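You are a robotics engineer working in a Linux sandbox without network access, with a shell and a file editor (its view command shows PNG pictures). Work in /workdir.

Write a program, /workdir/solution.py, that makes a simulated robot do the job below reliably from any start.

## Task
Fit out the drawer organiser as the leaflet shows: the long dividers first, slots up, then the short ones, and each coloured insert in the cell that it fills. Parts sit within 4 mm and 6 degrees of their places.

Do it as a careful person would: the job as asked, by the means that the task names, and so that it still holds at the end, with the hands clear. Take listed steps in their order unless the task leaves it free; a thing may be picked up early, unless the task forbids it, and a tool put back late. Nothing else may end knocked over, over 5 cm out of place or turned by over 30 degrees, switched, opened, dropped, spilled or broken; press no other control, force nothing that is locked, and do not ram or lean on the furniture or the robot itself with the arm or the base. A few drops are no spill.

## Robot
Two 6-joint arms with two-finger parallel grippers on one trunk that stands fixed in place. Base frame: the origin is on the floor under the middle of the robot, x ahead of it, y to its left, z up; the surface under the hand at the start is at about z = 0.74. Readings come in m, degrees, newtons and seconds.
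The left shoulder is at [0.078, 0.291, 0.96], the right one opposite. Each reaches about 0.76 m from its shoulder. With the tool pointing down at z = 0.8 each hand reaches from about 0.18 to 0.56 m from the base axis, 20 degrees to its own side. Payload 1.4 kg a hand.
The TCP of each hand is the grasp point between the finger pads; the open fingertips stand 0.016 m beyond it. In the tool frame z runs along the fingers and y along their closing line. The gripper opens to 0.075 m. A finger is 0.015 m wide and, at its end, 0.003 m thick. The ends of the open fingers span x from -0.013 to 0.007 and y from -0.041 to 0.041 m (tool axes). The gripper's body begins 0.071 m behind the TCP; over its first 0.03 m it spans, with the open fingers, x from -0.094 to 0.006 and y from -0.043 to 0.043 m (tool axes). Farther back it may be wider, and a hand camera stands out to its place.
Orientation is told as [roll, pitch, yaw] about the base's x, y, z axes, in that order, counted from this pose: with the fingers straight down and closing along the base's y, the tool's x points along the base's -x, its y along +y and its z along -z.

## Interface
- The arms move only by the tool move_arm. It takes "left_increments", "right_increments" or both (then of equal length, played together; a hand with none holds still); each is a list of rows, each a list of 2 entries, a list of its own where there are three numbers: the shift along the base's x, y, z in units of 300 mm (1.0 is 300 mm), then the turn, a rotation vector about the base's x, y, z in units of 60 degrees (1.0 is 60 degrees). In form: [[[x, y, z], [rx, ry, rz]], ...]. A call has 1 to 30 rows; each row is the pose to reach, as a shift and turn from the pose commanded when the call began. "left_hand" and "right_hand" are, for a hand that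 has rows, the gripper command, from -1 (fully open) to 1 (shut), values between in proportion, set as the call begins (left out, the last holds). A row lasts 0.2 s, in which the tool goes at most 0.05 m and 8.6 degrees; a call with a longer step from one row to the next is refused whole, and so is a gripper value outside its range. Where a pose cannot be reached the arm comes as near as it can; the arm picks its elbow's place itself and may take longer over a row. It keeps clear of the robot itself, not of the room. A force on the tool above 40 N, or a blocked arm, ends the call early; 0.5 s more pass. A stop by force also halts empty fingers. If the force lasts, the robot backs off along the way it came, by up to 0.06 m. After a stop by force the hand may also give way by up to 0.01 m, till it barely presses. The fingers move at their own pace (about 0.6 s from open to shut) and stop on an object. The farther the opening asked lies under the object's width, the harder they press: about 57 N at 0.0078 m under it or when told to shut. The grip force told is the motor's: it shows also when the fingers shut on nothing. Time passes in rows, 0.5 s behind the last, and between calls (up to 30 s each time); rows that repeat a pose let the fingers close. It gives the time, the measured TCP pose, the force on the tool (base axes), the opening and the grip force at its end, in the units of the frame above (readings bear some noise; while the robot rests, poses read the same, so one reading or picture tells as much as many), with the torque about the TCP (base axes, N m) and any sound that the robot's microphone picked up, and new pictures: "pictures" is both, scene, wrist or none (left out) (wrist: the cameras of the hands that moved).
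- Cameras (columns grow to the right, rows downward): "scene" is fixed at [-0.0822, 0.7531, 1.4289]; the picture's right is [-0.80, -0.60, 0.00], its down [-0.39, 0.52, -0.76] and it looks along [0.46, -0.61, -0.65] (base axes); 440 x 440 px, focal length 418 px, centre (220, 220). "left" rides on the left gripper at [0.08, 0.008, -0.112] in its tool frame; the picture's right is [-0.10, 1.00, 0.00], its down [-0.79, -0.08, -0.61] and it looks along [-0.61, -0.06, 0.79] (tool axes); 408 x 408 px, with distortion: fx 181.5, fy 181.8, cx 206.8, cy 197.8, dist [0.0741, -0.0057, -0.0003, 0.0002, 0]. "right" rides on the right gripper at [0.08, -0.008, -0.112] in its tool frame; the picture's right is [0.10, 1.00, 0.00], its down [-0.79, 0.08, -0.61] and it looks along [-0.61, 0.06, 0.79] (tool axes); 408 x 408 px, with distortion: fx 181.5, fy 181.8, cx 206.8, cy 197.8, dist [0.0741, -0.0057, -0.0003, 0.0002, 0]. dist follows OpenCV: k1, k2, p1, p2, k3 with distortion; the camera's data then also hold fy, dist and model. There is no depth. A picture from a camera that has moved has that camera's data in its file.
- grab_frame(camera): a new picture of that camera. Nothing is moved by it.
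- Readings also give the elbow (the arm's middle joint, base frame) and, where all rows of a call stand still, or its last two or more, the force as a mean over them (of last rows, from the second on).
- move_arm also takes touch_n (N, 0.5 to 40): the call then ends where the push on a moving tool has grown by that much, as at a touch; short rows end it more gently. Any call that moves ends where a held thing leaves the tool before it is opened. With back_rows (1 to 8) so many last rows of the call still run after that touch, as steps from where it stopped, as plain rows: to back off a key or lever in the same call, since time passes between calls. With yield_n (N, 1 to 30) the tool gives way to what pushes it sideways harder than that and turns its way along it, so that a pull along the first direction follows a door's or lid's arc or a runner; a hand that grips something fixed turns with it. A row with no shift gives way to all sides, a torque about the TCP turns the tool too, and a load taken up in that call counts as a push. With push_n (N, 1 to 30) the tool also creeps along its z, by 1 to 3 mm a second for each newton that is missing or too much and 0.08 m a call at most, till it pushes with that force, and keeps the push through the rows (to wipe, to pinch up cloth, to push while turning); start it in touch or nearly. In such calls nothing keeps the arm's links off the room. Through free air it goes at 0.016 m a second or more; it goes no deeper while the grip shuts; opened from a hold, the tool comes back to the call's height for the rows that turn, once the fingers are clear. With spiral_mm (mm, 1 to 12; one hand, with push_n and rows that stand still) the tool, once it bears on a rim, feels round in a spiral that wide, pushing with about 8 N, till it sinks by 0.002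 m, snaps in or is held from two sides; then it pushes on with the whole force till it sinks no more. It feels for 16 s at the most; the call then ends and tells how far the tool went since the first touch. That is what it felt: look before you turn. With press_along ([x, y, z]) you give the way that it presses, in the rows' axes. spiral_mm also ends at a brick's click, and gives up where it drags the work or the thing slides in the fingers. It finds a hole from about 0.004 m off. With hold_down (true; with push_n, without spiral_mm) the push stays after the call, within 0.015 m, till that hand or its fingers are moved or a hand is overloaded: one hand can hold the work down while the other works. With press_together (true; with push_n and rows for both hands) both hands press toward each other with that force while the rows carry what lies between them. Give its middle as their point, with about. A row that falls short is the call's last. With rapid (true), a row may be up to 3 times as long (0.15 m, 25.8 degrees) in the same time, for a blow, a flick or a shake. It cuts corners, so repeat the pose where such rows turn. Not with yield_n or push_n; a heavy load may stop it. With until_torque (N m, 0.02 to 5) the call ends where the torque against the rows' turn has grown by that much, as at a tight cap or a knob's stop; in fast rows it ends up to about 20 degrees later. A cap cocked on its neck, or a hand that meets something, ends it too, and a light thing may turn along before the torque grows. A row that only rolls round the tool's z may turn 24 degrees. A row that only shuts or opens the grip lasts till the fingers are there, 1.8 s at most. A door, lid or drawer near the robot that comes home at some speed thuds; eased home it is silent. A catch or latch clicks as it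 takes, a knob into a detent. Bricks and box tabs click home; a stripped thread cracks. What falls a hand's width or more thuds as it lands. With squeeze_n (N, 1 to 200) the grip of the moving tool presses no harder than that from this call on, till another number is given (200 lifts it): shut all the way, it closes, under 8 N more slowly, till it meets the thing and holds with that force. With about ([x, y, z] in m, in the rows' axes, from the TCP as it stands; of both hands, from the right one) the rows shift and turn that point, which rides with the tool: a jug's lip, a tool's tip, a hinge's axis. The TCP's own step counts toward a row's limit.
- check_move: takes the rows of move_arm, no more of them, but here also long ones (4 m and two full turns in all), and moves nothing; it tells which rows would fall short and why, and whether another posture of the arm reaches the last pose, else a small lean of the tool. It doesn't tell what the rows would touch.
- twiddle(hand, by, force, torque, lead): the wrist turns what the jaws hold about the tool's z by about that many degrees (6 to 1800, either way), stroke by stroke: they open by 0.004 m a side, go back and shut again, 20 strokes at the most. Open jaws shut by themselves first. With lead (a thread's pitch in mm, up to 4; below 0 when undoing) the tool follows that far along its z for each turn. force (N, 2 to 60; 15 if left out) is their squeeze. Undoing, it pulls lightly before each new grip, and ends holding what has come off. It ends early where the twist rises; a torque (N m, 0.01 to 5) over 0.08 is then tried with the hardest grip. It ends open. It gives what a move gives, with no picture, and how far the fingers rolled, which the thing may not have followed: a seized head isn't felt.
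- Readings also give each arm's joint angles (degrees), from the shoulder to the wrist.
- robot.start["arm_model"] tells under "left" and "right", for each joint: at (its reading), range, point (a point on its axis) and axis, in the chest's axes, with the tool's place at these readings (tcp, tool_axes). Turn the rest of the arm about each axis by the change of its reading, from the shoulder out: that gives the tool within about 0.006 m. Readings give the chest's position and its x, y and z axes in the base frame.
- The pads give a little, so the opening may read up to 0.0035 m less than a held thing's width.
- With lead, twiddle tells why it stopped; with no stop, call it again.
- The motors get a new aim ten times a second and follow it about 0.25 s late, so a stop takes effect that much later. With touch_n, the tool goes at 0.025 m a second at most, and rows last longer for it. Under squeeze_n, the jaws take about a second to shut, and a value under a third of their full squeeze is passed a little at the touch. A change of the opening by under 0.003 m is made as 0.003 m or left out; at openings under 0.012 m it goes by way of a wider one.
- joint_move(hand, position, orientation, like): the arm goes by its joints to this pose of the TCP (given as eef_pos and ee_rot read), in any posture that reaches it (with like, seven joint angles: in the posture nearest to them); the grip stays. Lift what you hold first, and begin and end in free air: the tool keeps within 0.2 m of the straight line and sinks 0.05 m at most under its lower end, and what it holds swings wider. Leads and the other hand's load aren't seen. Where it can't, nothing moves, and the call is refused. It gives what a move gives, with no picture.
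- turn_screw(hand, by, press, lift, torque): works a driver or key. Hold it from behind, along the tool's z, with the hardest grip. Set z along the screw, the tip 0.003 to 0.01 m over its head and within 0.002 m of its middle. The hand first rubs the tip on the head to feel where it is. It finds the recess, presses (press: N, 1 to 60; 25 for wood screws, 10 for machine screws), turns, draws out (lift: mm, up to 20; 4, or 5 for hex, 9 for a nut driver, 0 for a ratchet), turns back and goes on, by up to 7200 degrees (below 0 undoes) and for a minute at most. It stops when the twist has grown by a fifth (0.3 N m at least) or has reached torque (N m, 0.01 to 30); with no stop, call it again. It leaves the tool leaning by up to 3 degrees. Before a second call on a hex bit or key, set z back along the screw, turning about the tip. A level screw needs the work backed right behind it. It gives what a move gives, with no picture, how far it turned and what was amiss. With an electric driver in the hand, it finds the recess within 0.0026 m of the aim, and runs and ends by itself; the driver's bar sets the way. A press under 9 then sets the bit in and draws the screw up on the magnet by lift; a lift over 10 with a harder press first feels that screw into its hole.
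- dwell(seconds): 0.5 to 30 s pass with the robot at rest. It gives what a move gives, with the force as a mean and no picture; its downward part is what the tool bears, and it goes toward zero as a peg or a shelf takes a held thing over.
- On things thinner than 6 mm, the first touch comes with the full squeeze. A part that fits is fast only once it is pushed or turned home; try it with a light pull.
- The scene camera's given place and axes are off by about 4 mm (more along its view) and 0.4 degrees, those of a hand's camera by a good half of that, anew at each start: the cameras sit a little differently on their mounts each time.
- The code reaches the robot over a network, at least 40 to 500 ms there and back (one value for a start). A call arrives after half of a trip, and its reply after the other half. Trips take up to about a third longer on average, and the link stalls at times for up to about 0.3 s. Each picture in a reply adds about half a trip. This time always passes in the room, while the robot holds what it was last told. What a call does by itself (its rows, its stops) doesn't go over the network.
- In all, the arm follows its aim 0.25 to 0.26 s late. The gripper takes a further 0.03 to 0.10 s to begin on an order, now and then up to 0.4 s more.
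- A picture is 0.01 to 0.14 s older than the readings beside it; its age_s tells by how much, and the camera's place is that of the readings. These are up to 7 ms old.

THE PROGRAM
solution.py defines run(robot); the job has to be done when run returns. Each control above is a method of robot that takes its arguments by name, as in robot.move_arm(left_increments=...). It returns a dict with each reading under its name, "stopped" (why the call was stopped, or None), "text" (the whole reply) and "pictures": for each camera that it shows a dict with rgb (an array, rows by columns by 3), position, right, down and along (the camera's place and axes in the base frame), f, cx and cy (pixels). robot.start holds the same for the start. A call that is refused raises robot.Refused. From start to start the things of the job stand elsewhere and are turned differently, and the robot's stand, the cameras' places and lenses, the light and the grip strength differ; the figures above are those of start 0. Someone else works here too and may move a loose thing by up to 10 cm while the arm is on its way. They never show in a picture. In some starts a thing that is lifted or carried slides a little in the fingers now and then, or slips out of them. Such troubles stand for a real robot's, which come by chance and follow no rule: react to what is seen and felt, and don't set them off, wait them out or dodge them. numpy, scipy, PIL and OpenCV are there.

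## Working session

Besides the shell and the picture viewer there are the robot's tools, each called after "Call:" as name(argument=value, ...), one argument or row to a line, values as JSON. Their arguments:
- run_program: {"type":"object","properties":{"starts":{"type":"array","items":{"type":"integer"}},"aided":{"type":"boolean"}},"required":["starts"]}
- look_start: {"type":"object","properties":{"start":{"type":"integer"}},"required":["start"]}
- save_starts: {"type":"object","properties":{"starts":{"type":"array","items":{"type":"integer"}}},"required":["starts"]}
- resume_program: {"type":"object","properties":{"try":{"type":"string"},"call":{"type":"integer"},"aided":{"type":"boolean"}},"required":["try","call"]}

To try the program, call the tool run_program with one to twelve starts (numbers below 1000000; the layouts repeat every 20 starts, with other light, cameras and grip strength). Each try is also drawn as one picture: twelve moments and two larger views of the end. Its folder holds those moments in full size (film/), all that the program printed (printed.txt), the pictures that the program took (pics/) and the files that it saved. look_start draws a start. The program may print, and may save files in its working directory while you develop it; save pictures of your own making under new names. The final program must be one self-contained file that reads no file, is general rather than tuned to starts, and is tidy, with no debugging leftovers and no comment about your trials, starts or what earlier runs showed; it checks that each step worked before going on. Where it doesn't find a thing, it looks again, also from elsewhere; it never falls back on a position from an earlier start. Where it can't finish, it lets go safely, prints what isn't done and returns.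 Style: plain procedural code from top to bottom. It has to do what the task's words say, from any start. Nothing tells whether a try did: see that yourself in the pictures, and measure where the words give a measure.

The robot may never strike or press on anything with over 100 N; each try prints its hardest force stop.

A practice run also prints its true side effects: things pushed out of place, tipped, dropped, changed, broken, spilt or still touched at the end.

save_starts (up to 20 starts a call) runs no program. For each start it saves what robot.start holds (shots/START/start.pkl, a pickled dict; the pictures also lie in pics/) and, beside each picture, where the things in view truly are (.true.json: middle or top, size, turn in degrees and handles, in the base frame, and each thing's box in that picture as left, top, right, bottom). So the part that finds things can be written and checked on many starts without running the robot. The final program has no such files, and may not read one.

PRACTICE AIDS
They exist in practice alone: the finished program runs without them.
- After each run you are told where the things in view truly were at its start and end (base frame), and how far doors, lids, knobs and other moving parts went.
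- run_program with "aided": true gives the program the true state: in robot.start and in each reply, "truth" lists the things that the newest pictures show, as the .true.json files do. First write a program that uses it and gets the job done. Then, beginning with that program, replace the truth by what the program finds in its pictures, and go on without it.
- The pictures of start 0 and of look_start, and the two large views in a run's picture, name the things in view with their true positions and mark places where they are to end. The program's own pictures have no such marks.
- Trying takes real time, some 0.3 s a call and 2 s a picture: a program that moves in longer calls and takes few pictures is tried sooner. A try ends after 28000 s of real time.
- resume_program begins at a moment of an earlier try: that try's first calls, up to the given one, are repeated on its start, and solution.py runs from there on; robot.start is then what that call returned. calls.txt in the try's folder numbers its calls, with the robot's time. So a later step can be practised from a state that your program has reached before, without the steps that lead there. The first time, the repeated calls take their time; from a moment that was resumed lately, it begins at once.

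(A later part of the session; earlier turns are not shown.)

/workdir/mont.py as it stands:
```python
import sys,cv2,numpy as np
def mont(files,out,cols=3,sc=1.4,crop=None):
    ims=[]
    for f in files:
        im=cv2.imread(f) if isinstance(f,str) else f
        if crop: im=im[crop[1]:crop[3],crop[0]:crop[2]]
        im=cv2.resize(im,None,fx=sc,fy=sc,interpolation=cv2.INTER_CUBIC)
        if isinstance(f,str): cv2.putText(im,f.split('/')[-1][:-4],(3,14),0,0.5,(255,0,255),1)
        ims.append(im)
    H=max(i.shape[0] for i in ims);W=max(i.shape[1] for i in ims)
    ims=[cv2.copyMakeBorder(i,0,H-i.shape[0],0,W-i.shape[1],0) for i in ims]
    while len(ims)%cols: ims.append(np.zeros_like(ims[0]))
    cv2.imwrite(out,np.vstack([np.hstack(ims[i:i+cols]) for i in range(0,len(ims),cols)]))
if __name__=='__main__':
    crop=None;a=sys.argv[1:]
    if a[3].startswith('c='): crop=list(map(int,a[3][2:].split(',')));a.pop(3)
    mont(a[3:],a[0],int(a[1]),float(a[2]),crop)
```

View /workdir/v/a.png

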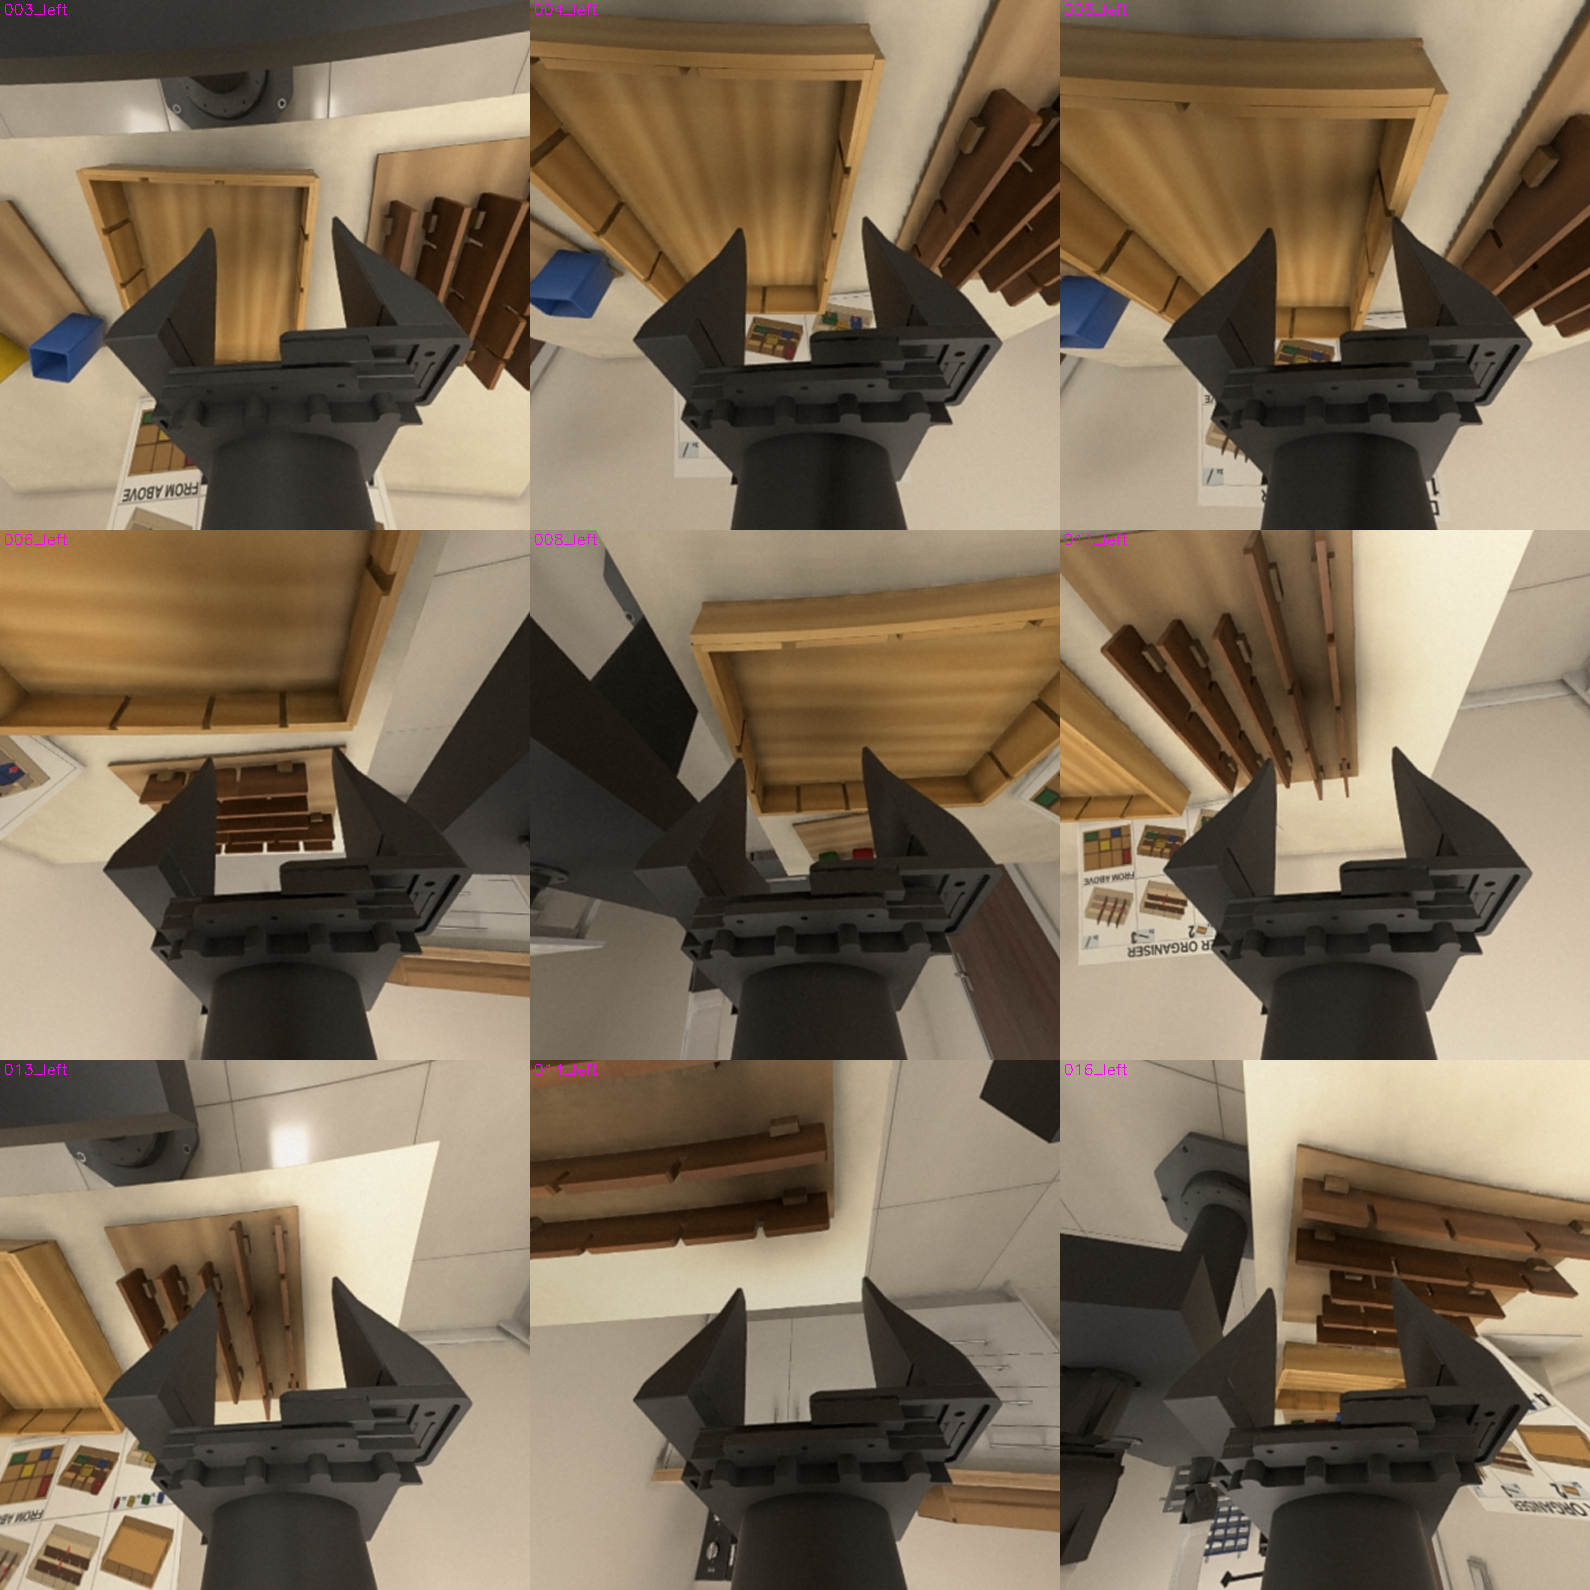

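```bash
cd /workdir; cat > kin.py <<'EOF'
import numpy as np, pickle
from scipy.spatial.transform import Rotation as Rot
np.set_printoptions(precision=4,suppress=True,linewidth=170)
J=[0,1,3,4,5,6]
def rot(ax,a):
    K=np.array([[0,-ax[2],ax[1]],[ax[2],0,-ax[0]],[-ax[1],ax[0],0]])
    return np.eye(3)+np.sin(a)*K+(1-np.cos(a))*K@K
def fk(m,q,full=False):
    R=np.eye(3);t=np.array([0,0,0.96]);pts=[];axs=[]
    for j,a in zip(J,q):
        ax=np.array(m['axis'][j]);ax/=np.linalg.norm(ax);p=np.array(m['point'][j])
        pts.append(R@p+t);axs.append(R@ax)
        Rj=rot(ax,np.radians(a-m['at'][j]))
        t=t+R@(p-Rj@p);R=R@Rj
    out=R@np.array(m['tcp'])+t,R@np.array(m['tool_axes']).T
    return out+(np.array(pts),np.array(axs)) if full else out
if __name__=='__main__':
    for s in (0,4,7):
      d=pickle.load(open(f'shots/{s}/start.pkl','rb'))
      for h in('left','right'):
        m=d['arm_model'][h]
        p,R,pts,axs=fk(m,[0,0,90,90,90,0],True)
        print(h,p,R.T.ravel());
        if s==0: print(pts);print(axs)
    log=pickle.load(open('runs/003_start4/log.pkl','rb'))
    m=log[0]['arm_model']['left']
    R0=np.diag([-1.,1,-1])
    for r in log:
        q=np.array(r['left_joint angles'])[J]
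        p,R=fk(m,q); Rr=Rot.from_euler('xyz',r['left_ee_rot'],degrees=True).as_matrix()@R0
        print(q,(p-r['left_eef_pos'])*1000,np.degrees(Rot.from_matrix(R@Rr.T).as_rotvec()))
        if 'left' in r['pictures']:
            c=r['pictures']['left']; Rc=np.array([c['right'],c['down'],c['along']]).T
            print('   cam in tool',Rr.T@(c['position']-r['left_eef_pos']),(Rr.T@Rc).T.ravel())
EOF
python3 kin.py
```

```text
left [0.281  0.3    1.0437] [-1.      0.      0.0001  0.      1.     -0.0001 -0.0001 -0.0001 -1.    ]
[[0.06   0.3    0.9191]
 [0.08   0.3    0.96  ]
 [0.08   0.3    1.224 ]
 [0.325  0.2999 1.284 ]
 [0.3645 0.3    1.21  ]
 [0.325  0.3    1.1747]]
[[ 0.      0.     -1.    ]
 [-0.      1.      0.    ]
 [-0.      1.      0.    ]
 [-0.      1.      0.    ]
 [ 1.     -0.     -0.0001]
 [ 0.0001  0.0001  1.    ]]
right [ 0.281  -0.3     1.0437] [-1.     -0.0001  0.     -0.0002  1.      0.     -0.0001  0.0001 -1.    ]
[[ 0.06   -0.3     0.9191]
 [ 0.08   -0.2999  0.96  ]
 [ 0.08   -0.3     1.224 ]
 [ 0.3251 -0.2999  1.284 ]
 [ 0.3645 -0.3     1.21  ]
 [ 0.325  -0.3     1.1747]]
[[ 0.      0.      1.    ]
 [-0.      1.      0.    ]
 [-0.      1.     -0.    ]
 [-0.      1.      0.    ]
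 [-1.     -0.0001  0.0001]
 [-0.0001  0.0001 -1.    ]]
left [0.281  0.3    1.0437] [-1.      0.0001 -0.0002  0.      1.     -0.      0.0002 -0.     -1.    ]
right [ 0.281  -0.3     1.0437] [-1.     -0.0001 -0.0001 -0.0001  1.      0.0001 -0.      0.0001 -1.    ]
left [0.281  0.3    1.0437] [-1.      0.0001 -0.      0.0001  1.     -0.0001  0.0001 -0.     -1.    ]
right [ 0.2811 -0.3     1.0437] [-1.     -0.     -0.0001  0.      1.      0.0001  0.0001  0.0001 -1.    ]
[23.8  3.5 94.9 81.1 89.4 23.8] [ 0.2266 -0.2209 -0.035 ] [-0.0563 -0.0235 -0.0034]
   cam in tool [ 0.08    0.0084 -0.1116] [-0.097   0.9953  0.0001 -0.787  -0.0767 -0.6121 -0.6091 -0.0594  0.7908]
[23.8  3.5 94.9 81.1 89.4 23.8] [ 0.1266 -0.2209 -0.035 ] [-0.0563 -0.0235 -0.0034]
[24.  15.3 80.1 87.2 88.2 23.9] [-0.2383  0.1804  0.0704] [ 0.003  -0.002   0.0224]
   cam in tool [ 0.0796  0.0087 -0.1118] [-0.0962  0.9954  0.0001 -0.7868 -0.076  -0.6124 -0.6096 -0.0589  0.7905]
[ 25.6  15.2 104.9  71.3  83.9  25. ] [0.0551 0.1532 0.2266] [-0.0433 -0.0132 -0.0558]
   cam in tool [ 0.0796  0.0086 -0.1115] [-0.0976  0.9953  0.0002 -0.787  -0.0771 -0.6122 -0.6092 -0.06    0.7907]
[ 28.9   5.6 125.4  35.4  96.7  27.9] [-0.1762 -0.3808  0.0994] [ 0.0099 -0.0296 -0.0208]
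   cam in tool [ 0.0798  0.0082 -0.112 ] [-0.0966  0.9954 -0.0015 -0.7868 -0.0773 -0.6123 -0.6096 -0.058   0.7906]
[ 29.   11.4 131.7  21.9  96.8  28. ] [ 0.1137 -0.2918  0.4431] [-0.0319 -0.1002 -0.037 ]
   cam in tool [ 0.0798  0.0084 -0.1119] [-0.0979  0.9951 -0.0015 -0.7865 -0.0783 -0.6125 -0.6097 -0.0588  0.7904]
[ 29.6   9.9 115.6  61.1 105.1 117.5] [ 0.27   -0.1654 -0.0373] [ 0.0072 -0.0553 -0.04  ]
   cam in tool [ 0.079   0.008  -0.1114] [-0.097   0.9953  0.     -0.7867 -0.0768 -0.6125 -0.6096 -0.0594  0.7905]
[ 27.9   5.8 119.8  47.4  75.6 -63.5] [-0.0073  0.2698  0.4957] [ 0.014  -0.0426  0.0312]
   cam in tool [ 0.0804  0.0074 -0.1122] [-0.0964  0.9953 -0.0004 -0.7876 -0.0766 -0.6112 -0.6084 -0.0586  0.7915]
[ 28.4   0.4 115.4  49.7  95.8  24.9] [ 0.2844 -0.1844  0.4996] [-0.0021 -0.071   0.0736]
[-37.2   5.8 108.1  53.4  79.5 -38.4] [-0.0377  0.0678  0.1208] [-0.0596 -0.0285  0.0312]
   cam in tool [ 0.0798  0.0087 -0.1119] [-0.0977  0.9953  0.0001 -0.7868 -0.0772 -0.6123 -0.6095 -0.0599  0.7906]
[-35.   16.1  98.8  72.9  93.2 -37.1] [ 0.0273 -0.1233 -0.3232] [ 0.0163 -0.0686  0.1224]
   cam in tool [ 0.0798  0.0082 -0.1116] [-0.0961  0.9954 -0.001  -0.7866 -0.0765 -0.6127 -0.61   -0.058   0.7903]
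[-42.4   1.6 125.1  42.1 100.2  43.5] [-0.0792 -0.2746 -0.1682] [0.0053 0.0326 0.0721]
   cam in tool [ 0.0792  0.0081 -0.1117] [-0.0961  0.9954 -0.0011 -0.7864 -0.0767 -0.613  -0.6103 -0.058   0.7901]
[ -42.7    7.2  118.2   61.9   75.8 -117. ] [0.031  0.3669 0.1293] [ 0.0812 -0.0211  0.0415]
   cam in tool [ 0.0805  0.0072 -0.112 ] [-0.0962  0.9954  0.0003 -0.7874 -0.076  -0.6117 -0.6089 -0.0591  0.7911]
```

```bash
cd /workdir; cat > ik.py <<'EOF'
import numpy as np, json, re
from scipy.spatial.transform import Rotation as Rot
np.set_printoptions(precision=4,suppress=True,linewidth=170)
R0=np.diag([-1.,1,-1])
def Rz(a): a=np.radians(a);c,s=np.cos(a),np.sin(a);return np.array([[c,-s,0],[s,c,0],[0,0,1]])
def Ry(a): a=np.radians(a);c,s=np.cos(a),np.sin(a);return np.array([[c,0,s],[0,1,0],[-s,0,c]])
def Rx(a): a=np.radians(a);c,s=np.cos(a),np.sin(a);return np.array([[1,0,0],[0,c,-s],[0,s,c]])
LO=np.array([-148,-88,2,-88,2,-118]);HI=np.array([173,118,175,88,178,118])
L1=.264;L2=np.hypot(.245,.06);A2=np.degrees(np.arctan2(.06,.245))
def ik(h,p,R):
    sg=1 if h=='left' else -1
    W=p-.044*R[:,0]-.1663*R[:,2]-np.array([.06,.3*sg,.96])
    az=np.degrees(np.arctan2(W[1],W[0]));Rl=Rz(-az)@R;z=Rl[:,2]
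    pit=np.degrees(np.arctan2(-z[0],-z[2]))
    r=np.hypot(W[0],W[1])-.02+.074*np.sin(np.radians(pit));hh=W[2]+.074*np.cos(np.radians(pit))
    D=np.hypot(r,hh)
    if D>L1+L2: return None,(L1+L2-D)*1000
    b=np.degrees(np.arccos((L1*L1+D*D-L2*L2)/(2*L1*D)));e=np.degrees(np.arccos((L1*L1+L2*L2-D*D)/(2*L1*L2)))
    q2=90-np.degrees(np.arctan2(hh,r))-b
    q3=90+(90+A2-e)
    q4=pit-q2-q3+180
    M=Ry(-pit)@Rl@R0.T
    q5=np.degrees(np.arctan2(-M[1,2],M[2,2]));q6=np.degrees(np.arctan2(-M[0,1],M[0,0]))
    return np.array([-sg*az,q2,q3,q4,90+sg*q5,sg*q6]),(L1+L2-D)*1000
def ok(h,p,R,mq=6,md=8):
    q,d=ik(h,p,R)
    return q is not None and d>md and np.all(q>LO+mq) and np.all(q<HI-mq)
def layouts():
    out=[]
    for l in open('all_truth.txt'):
        if l.startswith('START'): out.append({});continue
        m=re.match(r'\s+(.*?) (\[.*?\]) (\[.*?\]) (\S+)\s*(\S*)',l)
        out[-1].setdefault(m[1],[]).append((np.array(eval(m[2])),float(m[4]),float(m[5] or 0)))
    return out
if __name__=='__main__':
    import pickle
    for r in pickle.load(open('runs/003_start4/log.pkl','rb'))[5:8]:
      for h in('left','right'):
        print(r[h+'_joint angles'],ik(h,np.array(r[h+'_eef_pos']),Rot.from_euler('xyz',r[h+'_ee_rot'],degrees=True).as_matrix()@R0))
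    def opts(h,c,yaw,half):
        o={}
        for flip in(0,180):
            for s in np.arange(-half,half+.001,.02):
                for t in range(-50,51,10):
                    R=Rz(yaw+flip)@Ry(t)@R0
                    if all(ok(h,np.array([c[0],c[1],z])+Rz(yaw+flip)[:,0]*s,R) for z in(.79,.86)): o[(flip,round(s*1000),t)]=1
        return set(o)
    cost=lambda k:abs(k[1])/2+abs(k[2])
    for i,L in enumerate(layouts()):
        c,cy,_=L['bamboo case'][0]; print('start',i,c[:2],cy)
        T=[(c+Rz(cy)@np.array([0,y,0]),cy,.1) for y in(-.056,.019)]+[(c+Rz(cy)@np.array([x,0,0]),cy+90,.08) for x in(-.1,-.029,.056)]
        for k,(tc,ty,half) in enumerate(T):
            line='   slot%d'%k
            O={h:opts(h,tc,ty,half) for h in('left','right')}
            for h in O:
                line+=' %s:%-16s'%(h[0],min(O[h],key=cost) if O[h] else None)
            for (dc,dy,_) in L['long divider' if k<2 else 'short divider']:
                P=opts('left',dc,dy,half)&O['left']
                line+=' | %-16s'%(str(min(P,key=cost)) if P else '-')
            print(line)
EOF
python3 ik.py | awk '{print}' | head -130
```

```text
[29.0, 11.4, 0.0, 131.7, 21.9, 96.8, 28.0] (array([ 28.9618,  11.4906, 131.6892,  21.9135,  96.7766,  28.0024]), np.float64(249.88966526460564))
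[-32.7, 1.2, 0.0, 98.7, 80.7, 90.8, -32.6] (array([-32.6379,   1.1703,  98.6723,  80.6996,  90.8222, -32.6371]), np.float64(135.27598026848096))
[29.6, 9.9, 0.0, 115.6, 61.1, 105.1, 117.5] (array([ 29.5775,   9.8855, 115.5946,  61.1567, 105.0634, 117.5118]), np.float64(190.65006076681235))
[-32.7, 1.2, 0.0, 98.7, 80.7, 90.8, -32.6] (array([-32.6729,   1.1234,  98.7015,  80.6339,  90.7678, -32.5727]), np.float64(135.36485928840742))
[27.9, 5.8, 0.0, 119.8, 47.4, 75.6, -63.5] (array([ 27.9181,   5.8775, 119.8302,  47.3172,  75.5642, -63.5115]), np.float64(205.66670292079058))
[-32.7, 1.2, 0.0, 98.7, 80.7, 90.7, -32.6] (array([-32.6904,   1.135 ,  98.6896,  80.6339,  90.7679, -32.5901]), np.float64(135.32864938138428))
start 0 [0.383 0.053] -89.0
   slot0 l:(0, 0, 0)        r:(180, 0, 0)      | (0, 0, 0)        | -               
   slot1 l:(0, 0, 0)        r:(180, 0, -10)    | (0, 0, 0)        | (180, 80, 0)    
   slot2 l:(0, 0, 0)        r:(0, 0, -30)      | (0, 0, 0)        | (0, 0, 0)        | -               
   slot3 l:(0, 0, 0)        r:(0, 0, -10)      | (0, 0, 0)        | (0, 0, 0)        | -               
   slot4 l:(0, 0, 0)        r:(0, 0, 0)        | (0, 0, 0)        | (0, 0, 0)        | -               
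start 1 [ 0.466 -0.138] -94.0
   slot0 l:(0, 0, -30)      r:(180, 0, 0)      | (0, 0, -30)      | -               
   slot1 l:(0, 0, -50)      r:(0, 0, 0)        | (0, 0, -50)      | -               
   slot2 l:(0, 0, -20)      r:(0, -20, 0)      | (0, 0, -20)      | (0, 0, -20)      | -               
   slot3 l:(0, 0, -40)      r:(0, 0, 0)        | (0, -20, -30)    | (0, -20, -30)    | -               
   slot4 l:(0, -40, -50)    r:(0, 0, 0)        | (0, -40, -50)    | (0, -40, -50)    | -               
start 2 [ 0.572 -0.169] 0.0
   slot0 l:None             r:(0, 0, -20)      | -                | -               
   slot1 l:(0, -80, -50)    r:(0, 0, -20)      | (0, -80, -50)    | -               
   slot2 l:(180, 0, -50)    r:(0, 0, 0)        | -                | -                | (180, 0, -50)   
   slot3 l:None             r:(180, 0, 0)      | -                | -                | -               
   slot4 l:None             r:None             | -                | -                | -               
start 3 [ 0.414 -0.024] -92.0
   slot0 l:(0, 0, 0)        r:(180, 0, 0)      | (0, 0, 0)        | -               
   slot1 l:(0, 0, -10)      r:(180, 0, 0)      | (0, 0, -10)      | -               
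   slot2 l:(0, 0, 0)        r:(0, 0, -20)      | (0, 0, 0)        | (0, 0, 0)        | -               
   slot3 l:(0, 0, 0)        r:(0, 0, 0)        | (0, 0, 0)        | (0, 0, 0)        | -               
   slot4 l:(0, 0, -20)      r:(0, 0, 0)        | (0, 0, -20)      | (0, 0, -20)      | -               
start 4 [0.402 0.073] -5.0
   slot0 l:(0, 0, 0)        r:(0, 0, 0)        | (0, 0, 0)        | -               
   slot1 l:(0, 0, 0)        r:(0, 0, -20)      | (0, 0, 0)        | -               
   slot2 l:(180, 0, 0)      r:(0, 0, 0)        | (0, 60, 0)       | (0, 60, 0)       | (180, 0, 0)     
   slot3 l:(180, 0, 0)      r:(0, 0, -10)      | (0, 0, 10)       | (0, 0, 10)       | (180, 0, 0)     
   slot4 l:(0, 0, 0)        r:(0, -20, -20)    | (0, 0, 0)        | (0, 0, 0)        | (180, 0, 0)     
start 5 [ 0.428 -0.035] 85.0
   slot0 l:(180, 0, -30)    r:(0, 0, -10)      | (0, 80, 0)       | (180, 0, -30)   
   slot1 l:(180, 0, -10)    r:(0, 0, 0)        | -                | (180, -20, 0)   
   slot2 l:(180, 0, -30)    r:(180, 0, 0)      | -                | -                | (180, 0, -30)   
   slot3 l:(180, -20, -10)  r:(180, 0, 0)      | -                | -                | (180, -20, -10) 
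   slot4 l:(180, 0, 0)      r:(180, 0, -10)    | -                | -                | (180, 0, 0)     
start 6 [0.52  0.041] -174.0
   slot0 l:(180, 0, -10)    r:(180, 0, -40)    | -                | (180, 0, -10)   
   slot1 l:(180, 0, -20)    r:(180, 0, -30)    | -                | (180, 0, -20)   
   slot2 l:(180, 20, 50)    r:None             | -                | -                | -               
   slot3 l:(0, 0, -30)      r:(0, 0, 50)       | (0, 0, -30)      | (0, 0, -30)      | -               
   slot4 l:(0, -20, 0)      r:(180, 0, -20)    | (0, -20, 0)      | (0, -20, 0)      | -               
start 7 [ 0.461 -0.054] -172.0
   slot0 l:(180, 0, -10)    r:(180, 0, -10)    | -                | (180, 0, -10)   
   slot1 l:(180, 0, -30)    r:(180, 0, 0)      | -                | (180, 0, -30)   
   slot2 l:(0, 0, -50)      r:(0, -20, 50)     | (0, 0, -50)      | (0, 0, -50)      | -               
   slot3 l:(0, 0, -30)      r:(0, 0, 0)        | (0, 0, -30)      | (0, 0, -30)      | -               
   slot4 l:(0, 0, -10)      r:(0, 0, 0)        | (0, 0, -10)      | (0, 0, -10)      | -               
start 8 [ 0.524 -0.088] -94.0
   slot0 l:(0, 0, -30)      r:(180, 0, 0)      | (0, 0, -30)      | -               
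   slot1 l:(180, 60, 40)    r:(0, 0, 10)       | (0, -60, -50)    | -               
   slot2 l:(0, -20, -20)    r:(0, 0, -30)      | (0, -20, -20)    | (0, -20, -20)    | -               
   slot3 l:(0, 0, -40)      r:(0, 0, -20)      | (0, -20, -30)    | (0, -20, -30)    | -               
   slot4 l:(0, -20, -50)    r:(0, -20, 0)      | (0, -20, -50)    | (0, -20, -50)    | -               
start 9 [0.395 0.009] 11.0
   slot0 l:(0, -20, 0)      r:(0, 0, 0)        | (0, -20, 0)      | (180, 40, 10)   
   slot1 l:(0, 0, 0)        r:(0, 0, 0)        | (0, 0, 0)        | (180, 100, 0)   
   slot2 l:(180, 0, 0)      r:(0, 0, 0)        | -                | -                | (180, 0, 0)     
   slot3 l:(180, 0, 0)      r:(0, 0, 0)        | -                | -                | (180, 0, 0)     
   slot4 l:(180, -20, 0)    r:(180, 0, 10)     | -                | -                | (180, -20, 0)   
start 10 [ 0.556 -0.174] -4.0
   slot0 l:None             r:(0, 0, -10)      | -                | -               
   slot1 l:(0, -60, -50)    r:(0, 0, -20)      | (0, -60, -50)    | -               
   slot2 l:(180, 0, -50)    r:(0, 0, 0)        | -                | -                | (180, 0, -50)   
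   slot3 l:None             r:(0, 0, 0)        | -                | -                | -               
   slot4 l:None             r:None             | -                | -                | -               
start 11 [ 0.404 -0.096] -178.0
   slot0 l:(180, -20, 0)    r:(180, 0, 0)      | -                | (180, -20, 0)   
   slot1 l:(180, -20, -20)  r:(180, 0, 0)      | -                | (180, -20, -20) 
   slot2 l:(0, 0, -40)      r:(0, 0, 0)        | (0, 0, -40)      | (0, 0, -40)      | -               
   slot3 l:(0, -20, -20)    r:(0, 0, 0)        | (0, -20, -20)    | (0, -20, -20)    | -               
   slot4 l:(0, 0, -10)      r:(180, 0, 0)      | (0, 0, -10)      | (0, 0, -10)      | -               
start 12 [ 0.504 -0.035] -93.0
   slot0 l:(0, 0, -20)      r:(180, 0, 0)      | (0, 0, -20)      | -               
   slot1 l:(180, 40, 20)    r:(180, 0, -30)    | (0, 0, -40)      | -               
   slot2 l:(0, 0, -20)      r:(0, 0, -40)      | (0, 0, -20)      | (0, 0, -20)      | -               
   slot3 l:(0, 0, -20)      r:(0, 0, -20)      | (0, 0, -20)      | (0, 0, -20)      | -               
   slot4 l:(0, 0, -40)      r:(0, 0, -10)      | (0, 0, -40)      | (0, 0, -40)      | -               
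start 13 [ 0.478 -0.021] -87.0
   slot0 l:(0, -20, 0)      r:(180, 0, 0)      | (0, -20, 0)      | -               
   slot1 l:(0, -20, -20)    r:(0, 20, 10)      | (0, -20, -20)    | -               
   slot2 l:(0, 0, 0)        r:(0, 0, -30)      | (0, 0, 0)        | (0, 0, 0)        | -               
   slot3 l:(0, 0, -20)      r:(0, 0, -20)      | (0, 0, -20)      | (0, 0, -20)      | -               
   slot4 l:(0, 0, -30)      r:(0, -20, 0)      | (0, 0, -30)      | (0, 0, -30)      | -               
start 14 [0.534 0.069] -92.0
   slot0 l:(0, 0, 0)        r:(180, 0, -30)    | (0, -20, 0)      | (180, 0, 0)     
   slot1 l:(180, 0, 20)     r:(180, -20, -50)  | (0, 0, -40)      | -               
   slot2 l:(0, 0, -10)      r:None             | (0, 0, -10)      | (0, 0, -10)      | -               
   slot3 l:(0, 0, -20)      r:(0, 0, -50)      | (0, 0, -20)      | (0, 0, -20)      | -               
   slot4 l:(0, -20, -20)    r:(0, 0, -30)      | (0, -20, -20)    | (0, -20, -20)    | -               
start 15 [ 0.507 -0.033] -82.0
   slot0 l:(0, 0, -20)      r:(0, 0, 0)        | (0, 0, -20)      | -               
   slot1 l:(0, 0, -40)      r:(0, 20, 10)      | (0, -20, -30)    | -               
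   slot2 l:(0, 0, -10)      r:(0, 0, -30)      | (0, 0, -10)      | (0, 0, -10)      | -               
   slot3 l:(0, 0, -20)      r:(0, 0, -20)      | (0, 0, -20)      | (0, 0, -20)      | -               
   slot4 l:(0, 0, -50)      r:(0, 0, -10)      | (0, -20, -40)    | (0, -20, -40)    | -               
start 16 [ 0.451 -0.124] -88.0
   slot0 l:(0, -20, -20)    r:(0, 0, 0)        | (0, -20, -20)    | -               
   slot1 l:(0, 0, -40)      r:(0, 0, 0)        | (0, 0, -40)      | -               
   slot2 l:(0, 0, -10)      r:(0, -20, 0)      | (0, 0, -10)      | (0, 0, -10)      | -               
   slot3 l:(0, 0, -30)      r:(0, 0, 0)        | (0, 0, -30)      | (0, 0, -30)      | -               
   slot4 l:(0, -40, -50)    r:(0, 0, 0)        | (0, -40, -50)    | (0, -40, -50)    | -               
start 17 [0.574 0.077] -91.0
   slot0 l:(180, 0, 0)      r:(180, -20, -40)  | (0, 0, -20)      | -               
   slot1 l:None             r:(0, 100, 50)     | -                | -               
   slot2 l:(0, 0, -20)      r:None             | (0, 0, -20)      | (0, 0, -20)      | -               
   slot3 l:(0, -20, -20)    r:(0, -40, -50)    | (0, -20, -20)    | (0, -20, -20)    | -               
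   slot4 l:(0, 0, -40)      r:(0, 0, -40)      | (0, -20, -30)    | (0, -20, -30)    | -               
start 18 [0.426 0.031] -90.0
   slot0 l:(0, 0, 0)        r:(180, 0, 0)      | (0, 0, 0)        | -               
   slot1 l:(0, 0, 0)        r:(180, -20, -10)  | (0, 0, 0)        | (180, 80, 0)    
   slot2 l:(0, 0, 0)        r:(0, 0, -40)      | (0, 0, 0)        | (0, 0, 0)        | -               
   slot3 l:(0, 0, 0)        r:(0, 0, -20)      | (0, 0, 0)        | (0, 0, 0)        | -               
   slot4 l:(0, -20, 0)      r:(0, 0, 0)        | (0, -20, 0)      | (0, -20, 0)      | -               
start 19 [ 0.498 -0.037] 81.0
   slot0 l:None             r:(0, 0, -30)      | -                | -               
   slot1 l:(0, 20, 10)      r:(0, 0, -10)      | (0, 40, 0)       | (180, 0, -30)   
   slot2 l:(180, 0, -40)    r:(180, 0, 0)      | -                | -                | (180, 0, -40)   
   slot3 l:(180, 0, -30)    r:(180, 0, -10)    | -                | -                | (180, 0, -30)   
   slot4 l:(180, 0, -20)    r:(180, -20, -20)  | -                | -                | (180, 0, -20)   
```

```bash
cd /workdir; python3 -c "
import cv2
from mont import mont
P='runs/003_start4/pics/'
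a=cv2.imread(P+'006_left.png');b=cv2.imread(P+'005_left.png');c=cv2.imread(P+'014_left.png');d=cv2.imread(P+'004_left.png');e=cv2.imread(P+'008_left.png')
mont([a[0:80,250:350],a[100:180,60:160],b[30:110,50:150],b[20:100,220:320],c[30:110,160:260],c[80:160,140:240],c[40:120,60:160],d[130:210,20:120],e[40:120,110:210]],'v/a.png',3,5)
"
```

```text
(no output)
```

View /workdir/v/a.png

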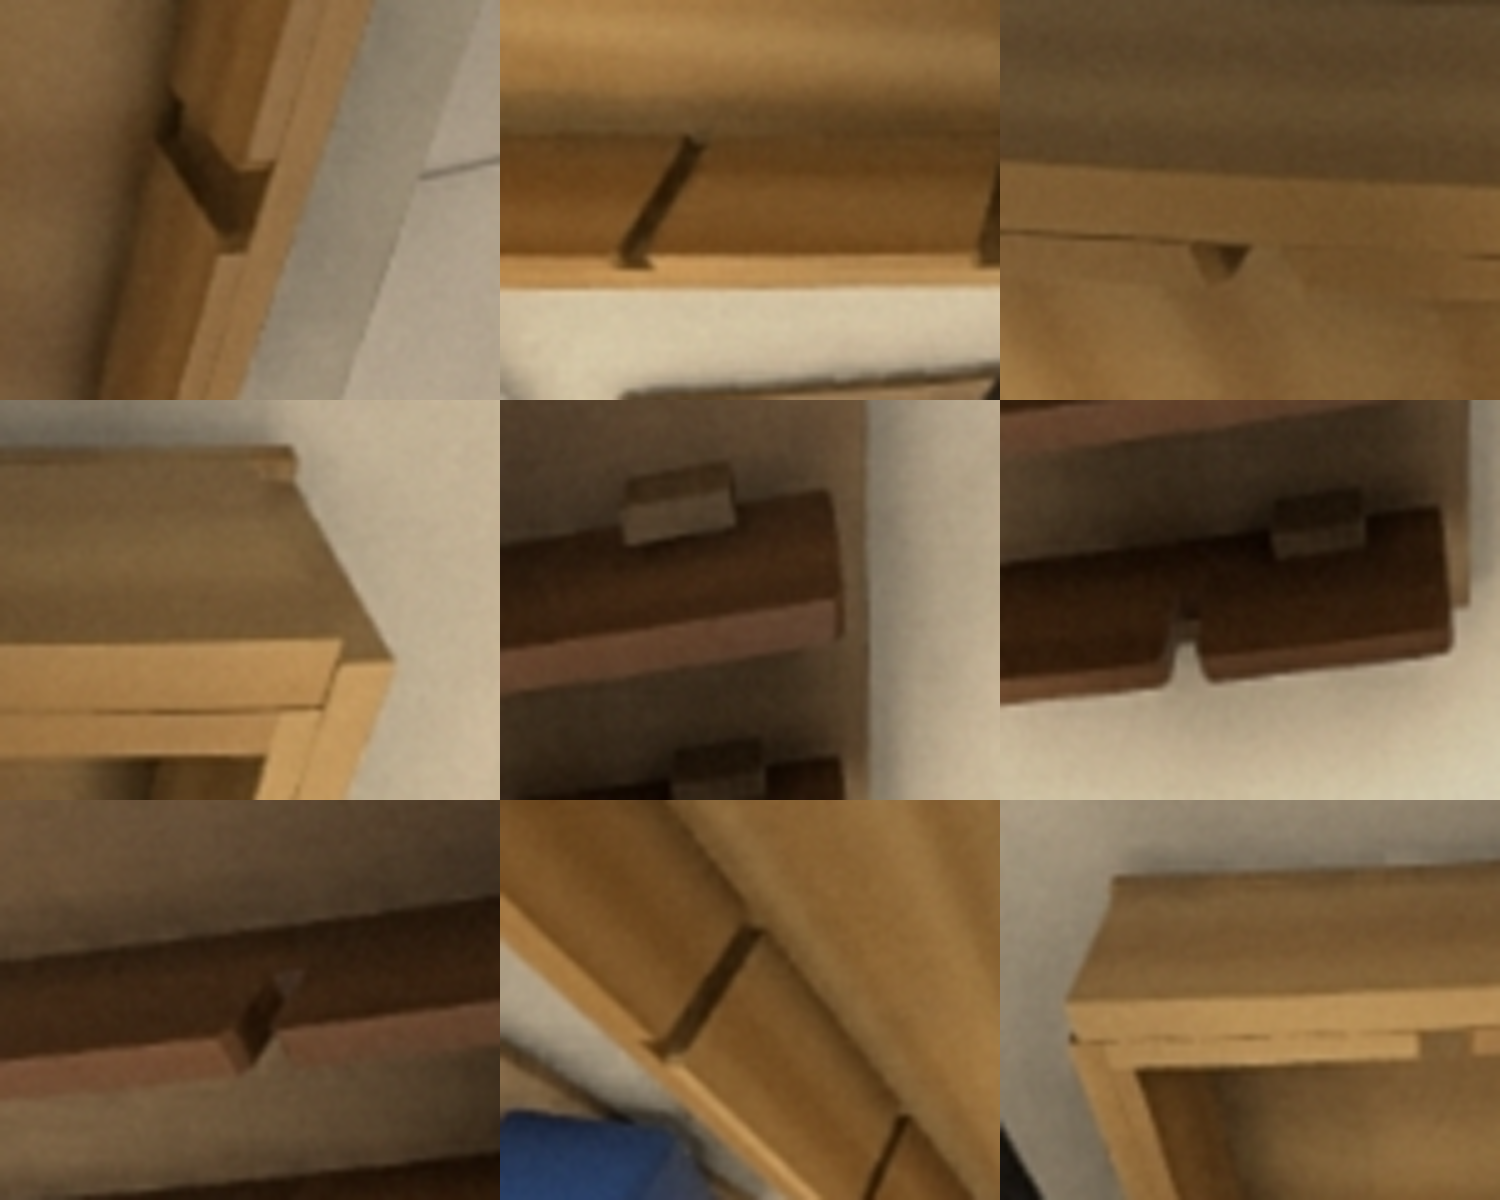

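```bash
cd /workdir; cat > explib.py <<'EOF'
import numpy as np, pickle
from scipy.spatial.transform import Rotation as Rot
np.set_printoptions(precision=4,suppress=True,linewidth=170)
R0=np.diag([-1.,1,-1])
def Rz(a): a=np.radians(a);c,s=np.cos(a),np.sin(a);return np.array([[c,-s,0],[s,c,0],[0,0,1]])
def Ry(a): a=np.radians(a);c,s=np.cos(a),np.sin(a);return np.array([[c,0,s],[0,1,0],[-s,0,c]])
def Rx(a): a=np.radians(a);c,s=np.cos(a),np.sin(a);return np.array([[1,0,0],[0,c,-s],[0,s,c]])
LO=np.array([-148,-88,2,-88,2,-118]);HI=np.array([173,118,175,88,178,118])
L1=.264;L2=np.hypot(.245,.06);A2=np.degrees(np.arctan2(.06,.245))
def ik(h,p,R):
    sg=1 if h=='left' else -1
    W=p-.044*R[:,0]-.1663*R[:,2]-np.array([.06,.3*sg,.96])
    az=np.degrees(np.arctan2(W[1],W[0]));Rl=Rz(-az)@R;z=Rl[:,2]
    pit=np.degrees(np.arctan2(-z[0],-z[2]))
    r=np.hypot(W[0],W[1])-.02+.074*np.sin(np.radians(pit));hh=W[2]+.074*np.cos(np.radians(pit))
    D=np.hypot(r,hh)
    if D>L1+L2-1e-4: return None
    b=np.degrees(np.arccos((L1*L1+D*D-L2*L2)/(2*L1*D)));e=np.degrees(np.arccos((L1*L1+L2*L2-D*D)/(2*L1*L2)))
    q2=90-np.degrees(np.arctan2(hh,r))-b
    q3=180+A2-e
    q4=pit-q2-q3+180
    M=Ry(-pit)@Rl@R0.T
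    q5=np.degrees(np.arctan2(-M[1,2],M[2,2]));q6=np.degrees(np.arctan2(-M[0,1],M[0,0]))
    return np.array([-sg*az,q2,q3,q4,90+sg*q5,sg*q6])
def fk(h,q):
    sg=1 if h=='left' else -1
    A=Rz(-sg*q[0]);p=np.array([.06,.3*sg,.96])+A@[.02,0,0]
    A=A@Ry(q[1]);p=p+A@[0,0,.264]
    A=A@Ry(q[2]-90);p=p+A@[.245,0,.06]
    A=A@Ry(q[3]-90);p=p+A@[0,0,-.074]
    A=A@Rx(sg*(q[4]-90))@Rz(sg*q[5])
    return p+A@[-.044,0,-.1663],A@R0
def ok(h,p,R,m=4):
    q=ik(h,np.array(p),R)
    return q is not None and q[2]>35 and np.all(q>LO+m) and np.all(q<HI-m)
def Rof(rpy): return Rot.from_euler('xyz',rpy,degrees=True).as_matrix()@R0
def pose(r,h): return np.array(r[h+'_eef_pos']),Rof(r[h+'_ee_rot'])
class Bot:
    def __init__(s,robot):
        s.r=robot; s.last=robot.start; s.log=[robot.start]
        s.cmd={h:pose(robot.start,h) for h in('left','right')}
    def path(s,h,P,grip=None,pics=None,tag=None,quiet=False,**kw):
        p0,Ra=s.cmd[h]
        rows=[[list((p-p0)/.3),list(np.degrees(Rot.from_matrix(R@Ra.T).as_rotvec())/60)] for p,R in P]
        a={h+'_increments':rows}
        if grip is not None:a[h+'_hand']=grip
        if pics:a['pictures']=pics
        r=s.r.move_arm(**a,**kw); s.cmd[h]=P[-1]; s.last=r
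        if r['stopped'] or 'out of reach' in r['text']: s.cmd[h]=pose(r,h); print('STOP',r['stopped'],[l for l in r['text'].split('\n') if 'reach' in l])
        r['cmd']=dict(s.cmd); r['hand']=h; r['tag']=tag; s.log.append(r)
        if not quiet: print(tag,h,'cmd',np.round(P[-1][0],4),np.round(Rot.from_matrix(P[-1][1]@R0.T).as_euler('xyz',degrees=True),1),'got',r[h+'_eef_pos'],r[h+'_ee_rot'],'F',r[h+'_ft_force'],'open',r[h+'_opening'])
        return r
    def go(s,h,p,R,hold=1,step=0.04,**kw):
        p0,Ra=s.cmd[h]; Rb=Rof(R) if np.ndim(R)==1 else R
        d=np.array(p)-p0; w=Rot.from_matrix(Rb@Ra.T).as_rotvec()
        n=int(max(1,np.ceil(np.linalg.norm(d)/step),np.ceil(np.degrees(np.linalg.norm(w))/7)))
        P=[(p0+d*min(1,(i+1)/n),Rot.from_rotvec(w*min(1,(i+1)/n)).as_matrix()@Ra) for i in range(min(30,n+hold))]
        return s.path(h,P,**kw)
    def goq(s,h,q,hold=1,**kw):
        q0=ik(h,*s.cmd[h]);n=1
        while True:
            P=[fk(h,q0+(q-q0)*i/n) for i in range(n+1)]
            if all(np.linalg.norm(a[0]-b[0])<.04 and np.linalg.norm(Rot.from_matrix(a[1]@b[1].T).as_rotvec())<np.radians(8) for a,b in zip(P,P[1:])):break
            n+=1
        P=P[1:]+[P[-1]]*hold
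        if len(P)>30: s.path(h,P[:20],quiet=True);P=P[20:]
        return s.path(h,P,**kw)
    def save(s,name='log.pkl'):
        pickle.dump(s.log,open(name,'wb'))
EOF
cat explib.py > solution.py; cat >> solution.py <<'EOF'
def run(robot):
    b=Bot(robot)
    T={}
    for t in robot.start['truth']: T.setdefault(t['name'],[]).append(t)
    c=np.array(T['bamboo case'][0]['centre'])
    rng=np.random.default_rng(1)
    park={'left':np.array([-40,5,100,70,90,-40.]),'right':np.array([-40,5,100,70,90,-40.])}
    b.goq('right',park['right'])
    for h in('left','right'):
        n=0
        while n<22:
            R=Rz(rng.uniform(-150,150))@Ry(rng.uniform(-25,30))@Rx(rng.uniform(-8,8))@R0
            p=np.array([c[0],c[1],0.9])+rng.uniform(-1,1,3)*[.07,.08,0]+[0,0,rng.uniform(-.03,.08)]
            if not ok(h,p,R): continue
            q=ik(h,p,R);q0=ik(h,*b.cmd[h])
            if min(fk(h,q0+(q-q0)*t)[0][2] for t in np.linspace(0,1,11))<.865: continue
            b.goq(h,q,pics='wrist',tag='view');n+=1
        q=ik(h,np.array([c[0],c[1],.9]),Rz(-30 if h=='left' else 30)@R0)
        b.goq(h,q,pics='wrist',tag='home')
        if h=='left':
          for j in range(6):
            for d in [.3,.6,.9,1.2,1.5,2,3,2.7,2.4,2.1,1.8,1.5,1.2,.9,.6,.3,0,-1,-2,0]:
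                k=2 if j>2 else 1
                b.goq(h,q+np.eye(6)[j]*d*k,tag=('step',j),quiet=True,pics='wrist' if d in(3,-2) else None)
        b.goq(h,park[h])
    b.save()
EOF
```

```text
(no output)
```

Call:
run_program(
  starts=[3],
  aided=true,
)

```text
start 3: the program crashed; ended at 70 s after 23 calls; force stops 0; side effects: none; picture: runs/004_start3/film.png
truly, at the start (base frame, m): bamboo case middle [0.414, -0.024, 0.769], turned -92.0 degrees; long divider middle [0.399, 0.408, 0.774], turned 7.0 degrees; long divider middle [0.405, 0.361, 0.774], turned -173.0 degrees; short divider middle [0.41, 0.313, 0.774], turned 7.0 degrees; short divider middle [0.416, 0.265, 0.774], turned 7.0 degrees; short divider middle [0.421, 0.218, 0.774], turned -173.0 degrees; red insert middle [0.407, -0.355, 0.783], turned -172.0 degrees; yellow insert middle [0.538, -0.363, 0.783], turned 46.0 degrees; green insert middle [0.288, -0.454, 0.778], turned -56.0 degrees; blue insert middle [0.512, -0.259, 0.783], turned -17.0 degrees; bin board middle [0.444, -0.374, 0.744], turned -80.0 degrees; divider board middle [0.41, 0.313, 0.752], turned -83.0 degrees
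truly, at the end (base frame, m): bamboo case middle [0.414, -0.024, 0.769], turned -92.0 degrees; long divider middle [0.399, 0.408, 0.774], turned 7.0 degrees; long divider middle [0.405, 0.361, 0.774], turned -173.0 degrees; short divider middle [0.41, 0.313, 0.774], turned 7.0 degrees; short divider middle [0.416, 0.265, 0.774], turned 7.0 degrees; short divider middle [0.421, 0.218, 0.774], turned -173.0 degrees; red insert middle [0.407, -0.355, 0.783], turned -172.0 degrees; yellow insert middle [0.538, -0.363, 0.783], turned 46.0 degrees; green insert middle [0.288, -0.454, 0.778], turned -56.0 degrees; blue insert middle [0.512, -0.259, 0.783], turned -17.0 degrees; bin board middle [0.444, -0.374, 0.744], turned -80.0 degrees; divider board middle [0.41, 0.313, 0.752], turned -83.0 degrees; leaflet middle [0.715, -0.03, 0.873], turned -86.0 degrees
17.4, 68.3] F [2.7, -2.6, 1.6] open 0.0751
view left cmd [0.4048 0.0353 0.9254] [-4.7  2.3 12.8] got [0.4055, 0.0344, 0.9177] [-3.8, 2.5, 13.2] F [0.0, -0.3, -1.3] open 0.0751
view left cmd [0.4173 0.033  0.8704] [ -6.4 -22.9   0.7] got [0.4158, 0.0319, 0.8649] [-6.1, -21.8, 1.3] F [5.0, -3.7, 0.2] open 0.0751
view left cmd [0.4547 0.0558 0.9026] [  0.2 -19.6  -0.8] got [0.4524, 0.0529, 0.9061] [-0.8, -20.1, -0.5] F [-6.3, 3.9, -2.4] open 0.0751
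view left cmd [0.4174 0.0239 0.9776] [-6.1 -4.6 23.9] got [0.4194, 0.0268, 0.9826] [-6.4, -5.3, 23.6] F [-4.0, 3.2, -1.8] open 0.0751
view left cmd [0.4051 0.0251 0.9635] [ -6.2 -11.2 -39.7] got [0.4061, 0.028, 0.9585] [-5.7, -10.1, -39.1] F [1.0, -0.6, 0.2] open 0.0751
view left cmd [0.3545 0.0354 0.9207] [ -5.3  -3.7 -60.7] got [0.3542, 0.0362, 0.917] [-5.8, -2.5, -60.3] F [7.7, -5.8, 0.9] open 0.0751
view left cmd [0.4437 0.0168 0.8852] [-1.7 22.4 56.5] got [0.4421, 0.018, 0.8892] [-2.1, 21.9, 55.6] F [-6.8, 3.0, -1.0] open 0.0751
view left cmd [0.4597 0.0241 0.9074] [-5.  13.8 75.1] got [0.4596, 0.0261, 0.9035] [-4.3, 14.1, 75.0] F [8.1, -2.8, 0.5] open 0.0751
view left cmd [0.4764 0.0039 0.9621] [-6.3 17.4 65.7] got [0.4775, 0.0047, 0.9655] [-6.8, 16.8, 66.2] F [-8.6, 3.6, -2.8] open 0.0751
view left cmd [0.4156 0.0122 0.9476] [-7.9 11.  52. ] got [0.4167, 0.0096, 0.9446] [-7.1, 11.7, 52.6] F [7.1, -3.7, 1.7] open 0.0751
view left cmd [ 0.3462 -0.0339  0.8969] [ -2.1 -14.4 -70.3] got [0.3446, -0.0316, 0.8899] [-3.0, -13.5, -69.6] F [-3.7, 4.0, -2.4] open 0.0751
view left cmd [0.374  0.0451 0.9188] [  -4.     8.3 -131.7] got [0.3731, 0.0436, 0.9116] [-4.7, 8.0, -131.3] F [0.6, -2.0, -2.1] open 0.0751
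view left cmd [ 0.3864 -0.0524  0.8977] [   5.8   -4.6 -131.2] got [0.3847, -0.047, 0.9013] [5.4, -3.8, -131.3] F [-4.4, 6.6, -1.1] open 0.0751
view left cmd [0.3466 0.0345 0.9297] [   7.     6.1 -115.7] got [0.345, 0.0341, 0.9247] [6.0, 6.2, -116.1] F [5.7, -6.1, 1.6] open 0.0751
Traceback (most recent call last):
  File "solution.py", line 88, in run
    b.goq(h,q,pics='wrist',tag='home')
    ~~~~~^^^^^^^^^^^^^^^^^^^^^^^^^^^^^
  File "solution.py", line 62, in goq
    P=[fk(h,q0+(q-q0)*i/n) for i in range(n+1)]
                ~^~~
TypeError: unsupported operand type(s) for -: 'NoneType' and 'float'
```

```bash
cd /workdir; python3 - <<'EOF'
s=open('solution.py').read()
s=s.replace("q=ik(h,np.array([c[0],c[1],.9]),Rz(-30 if h=='left' else 30)@R0)","q=ik(h,np.array([c[0]-.04,c[1]+(.05 if h=='left' else -.05),.87]),Rz(-30 if h=='left' else 30)@R0)")
open('solution.py','w').write(s)
EOF
```

```text
(no output)
```

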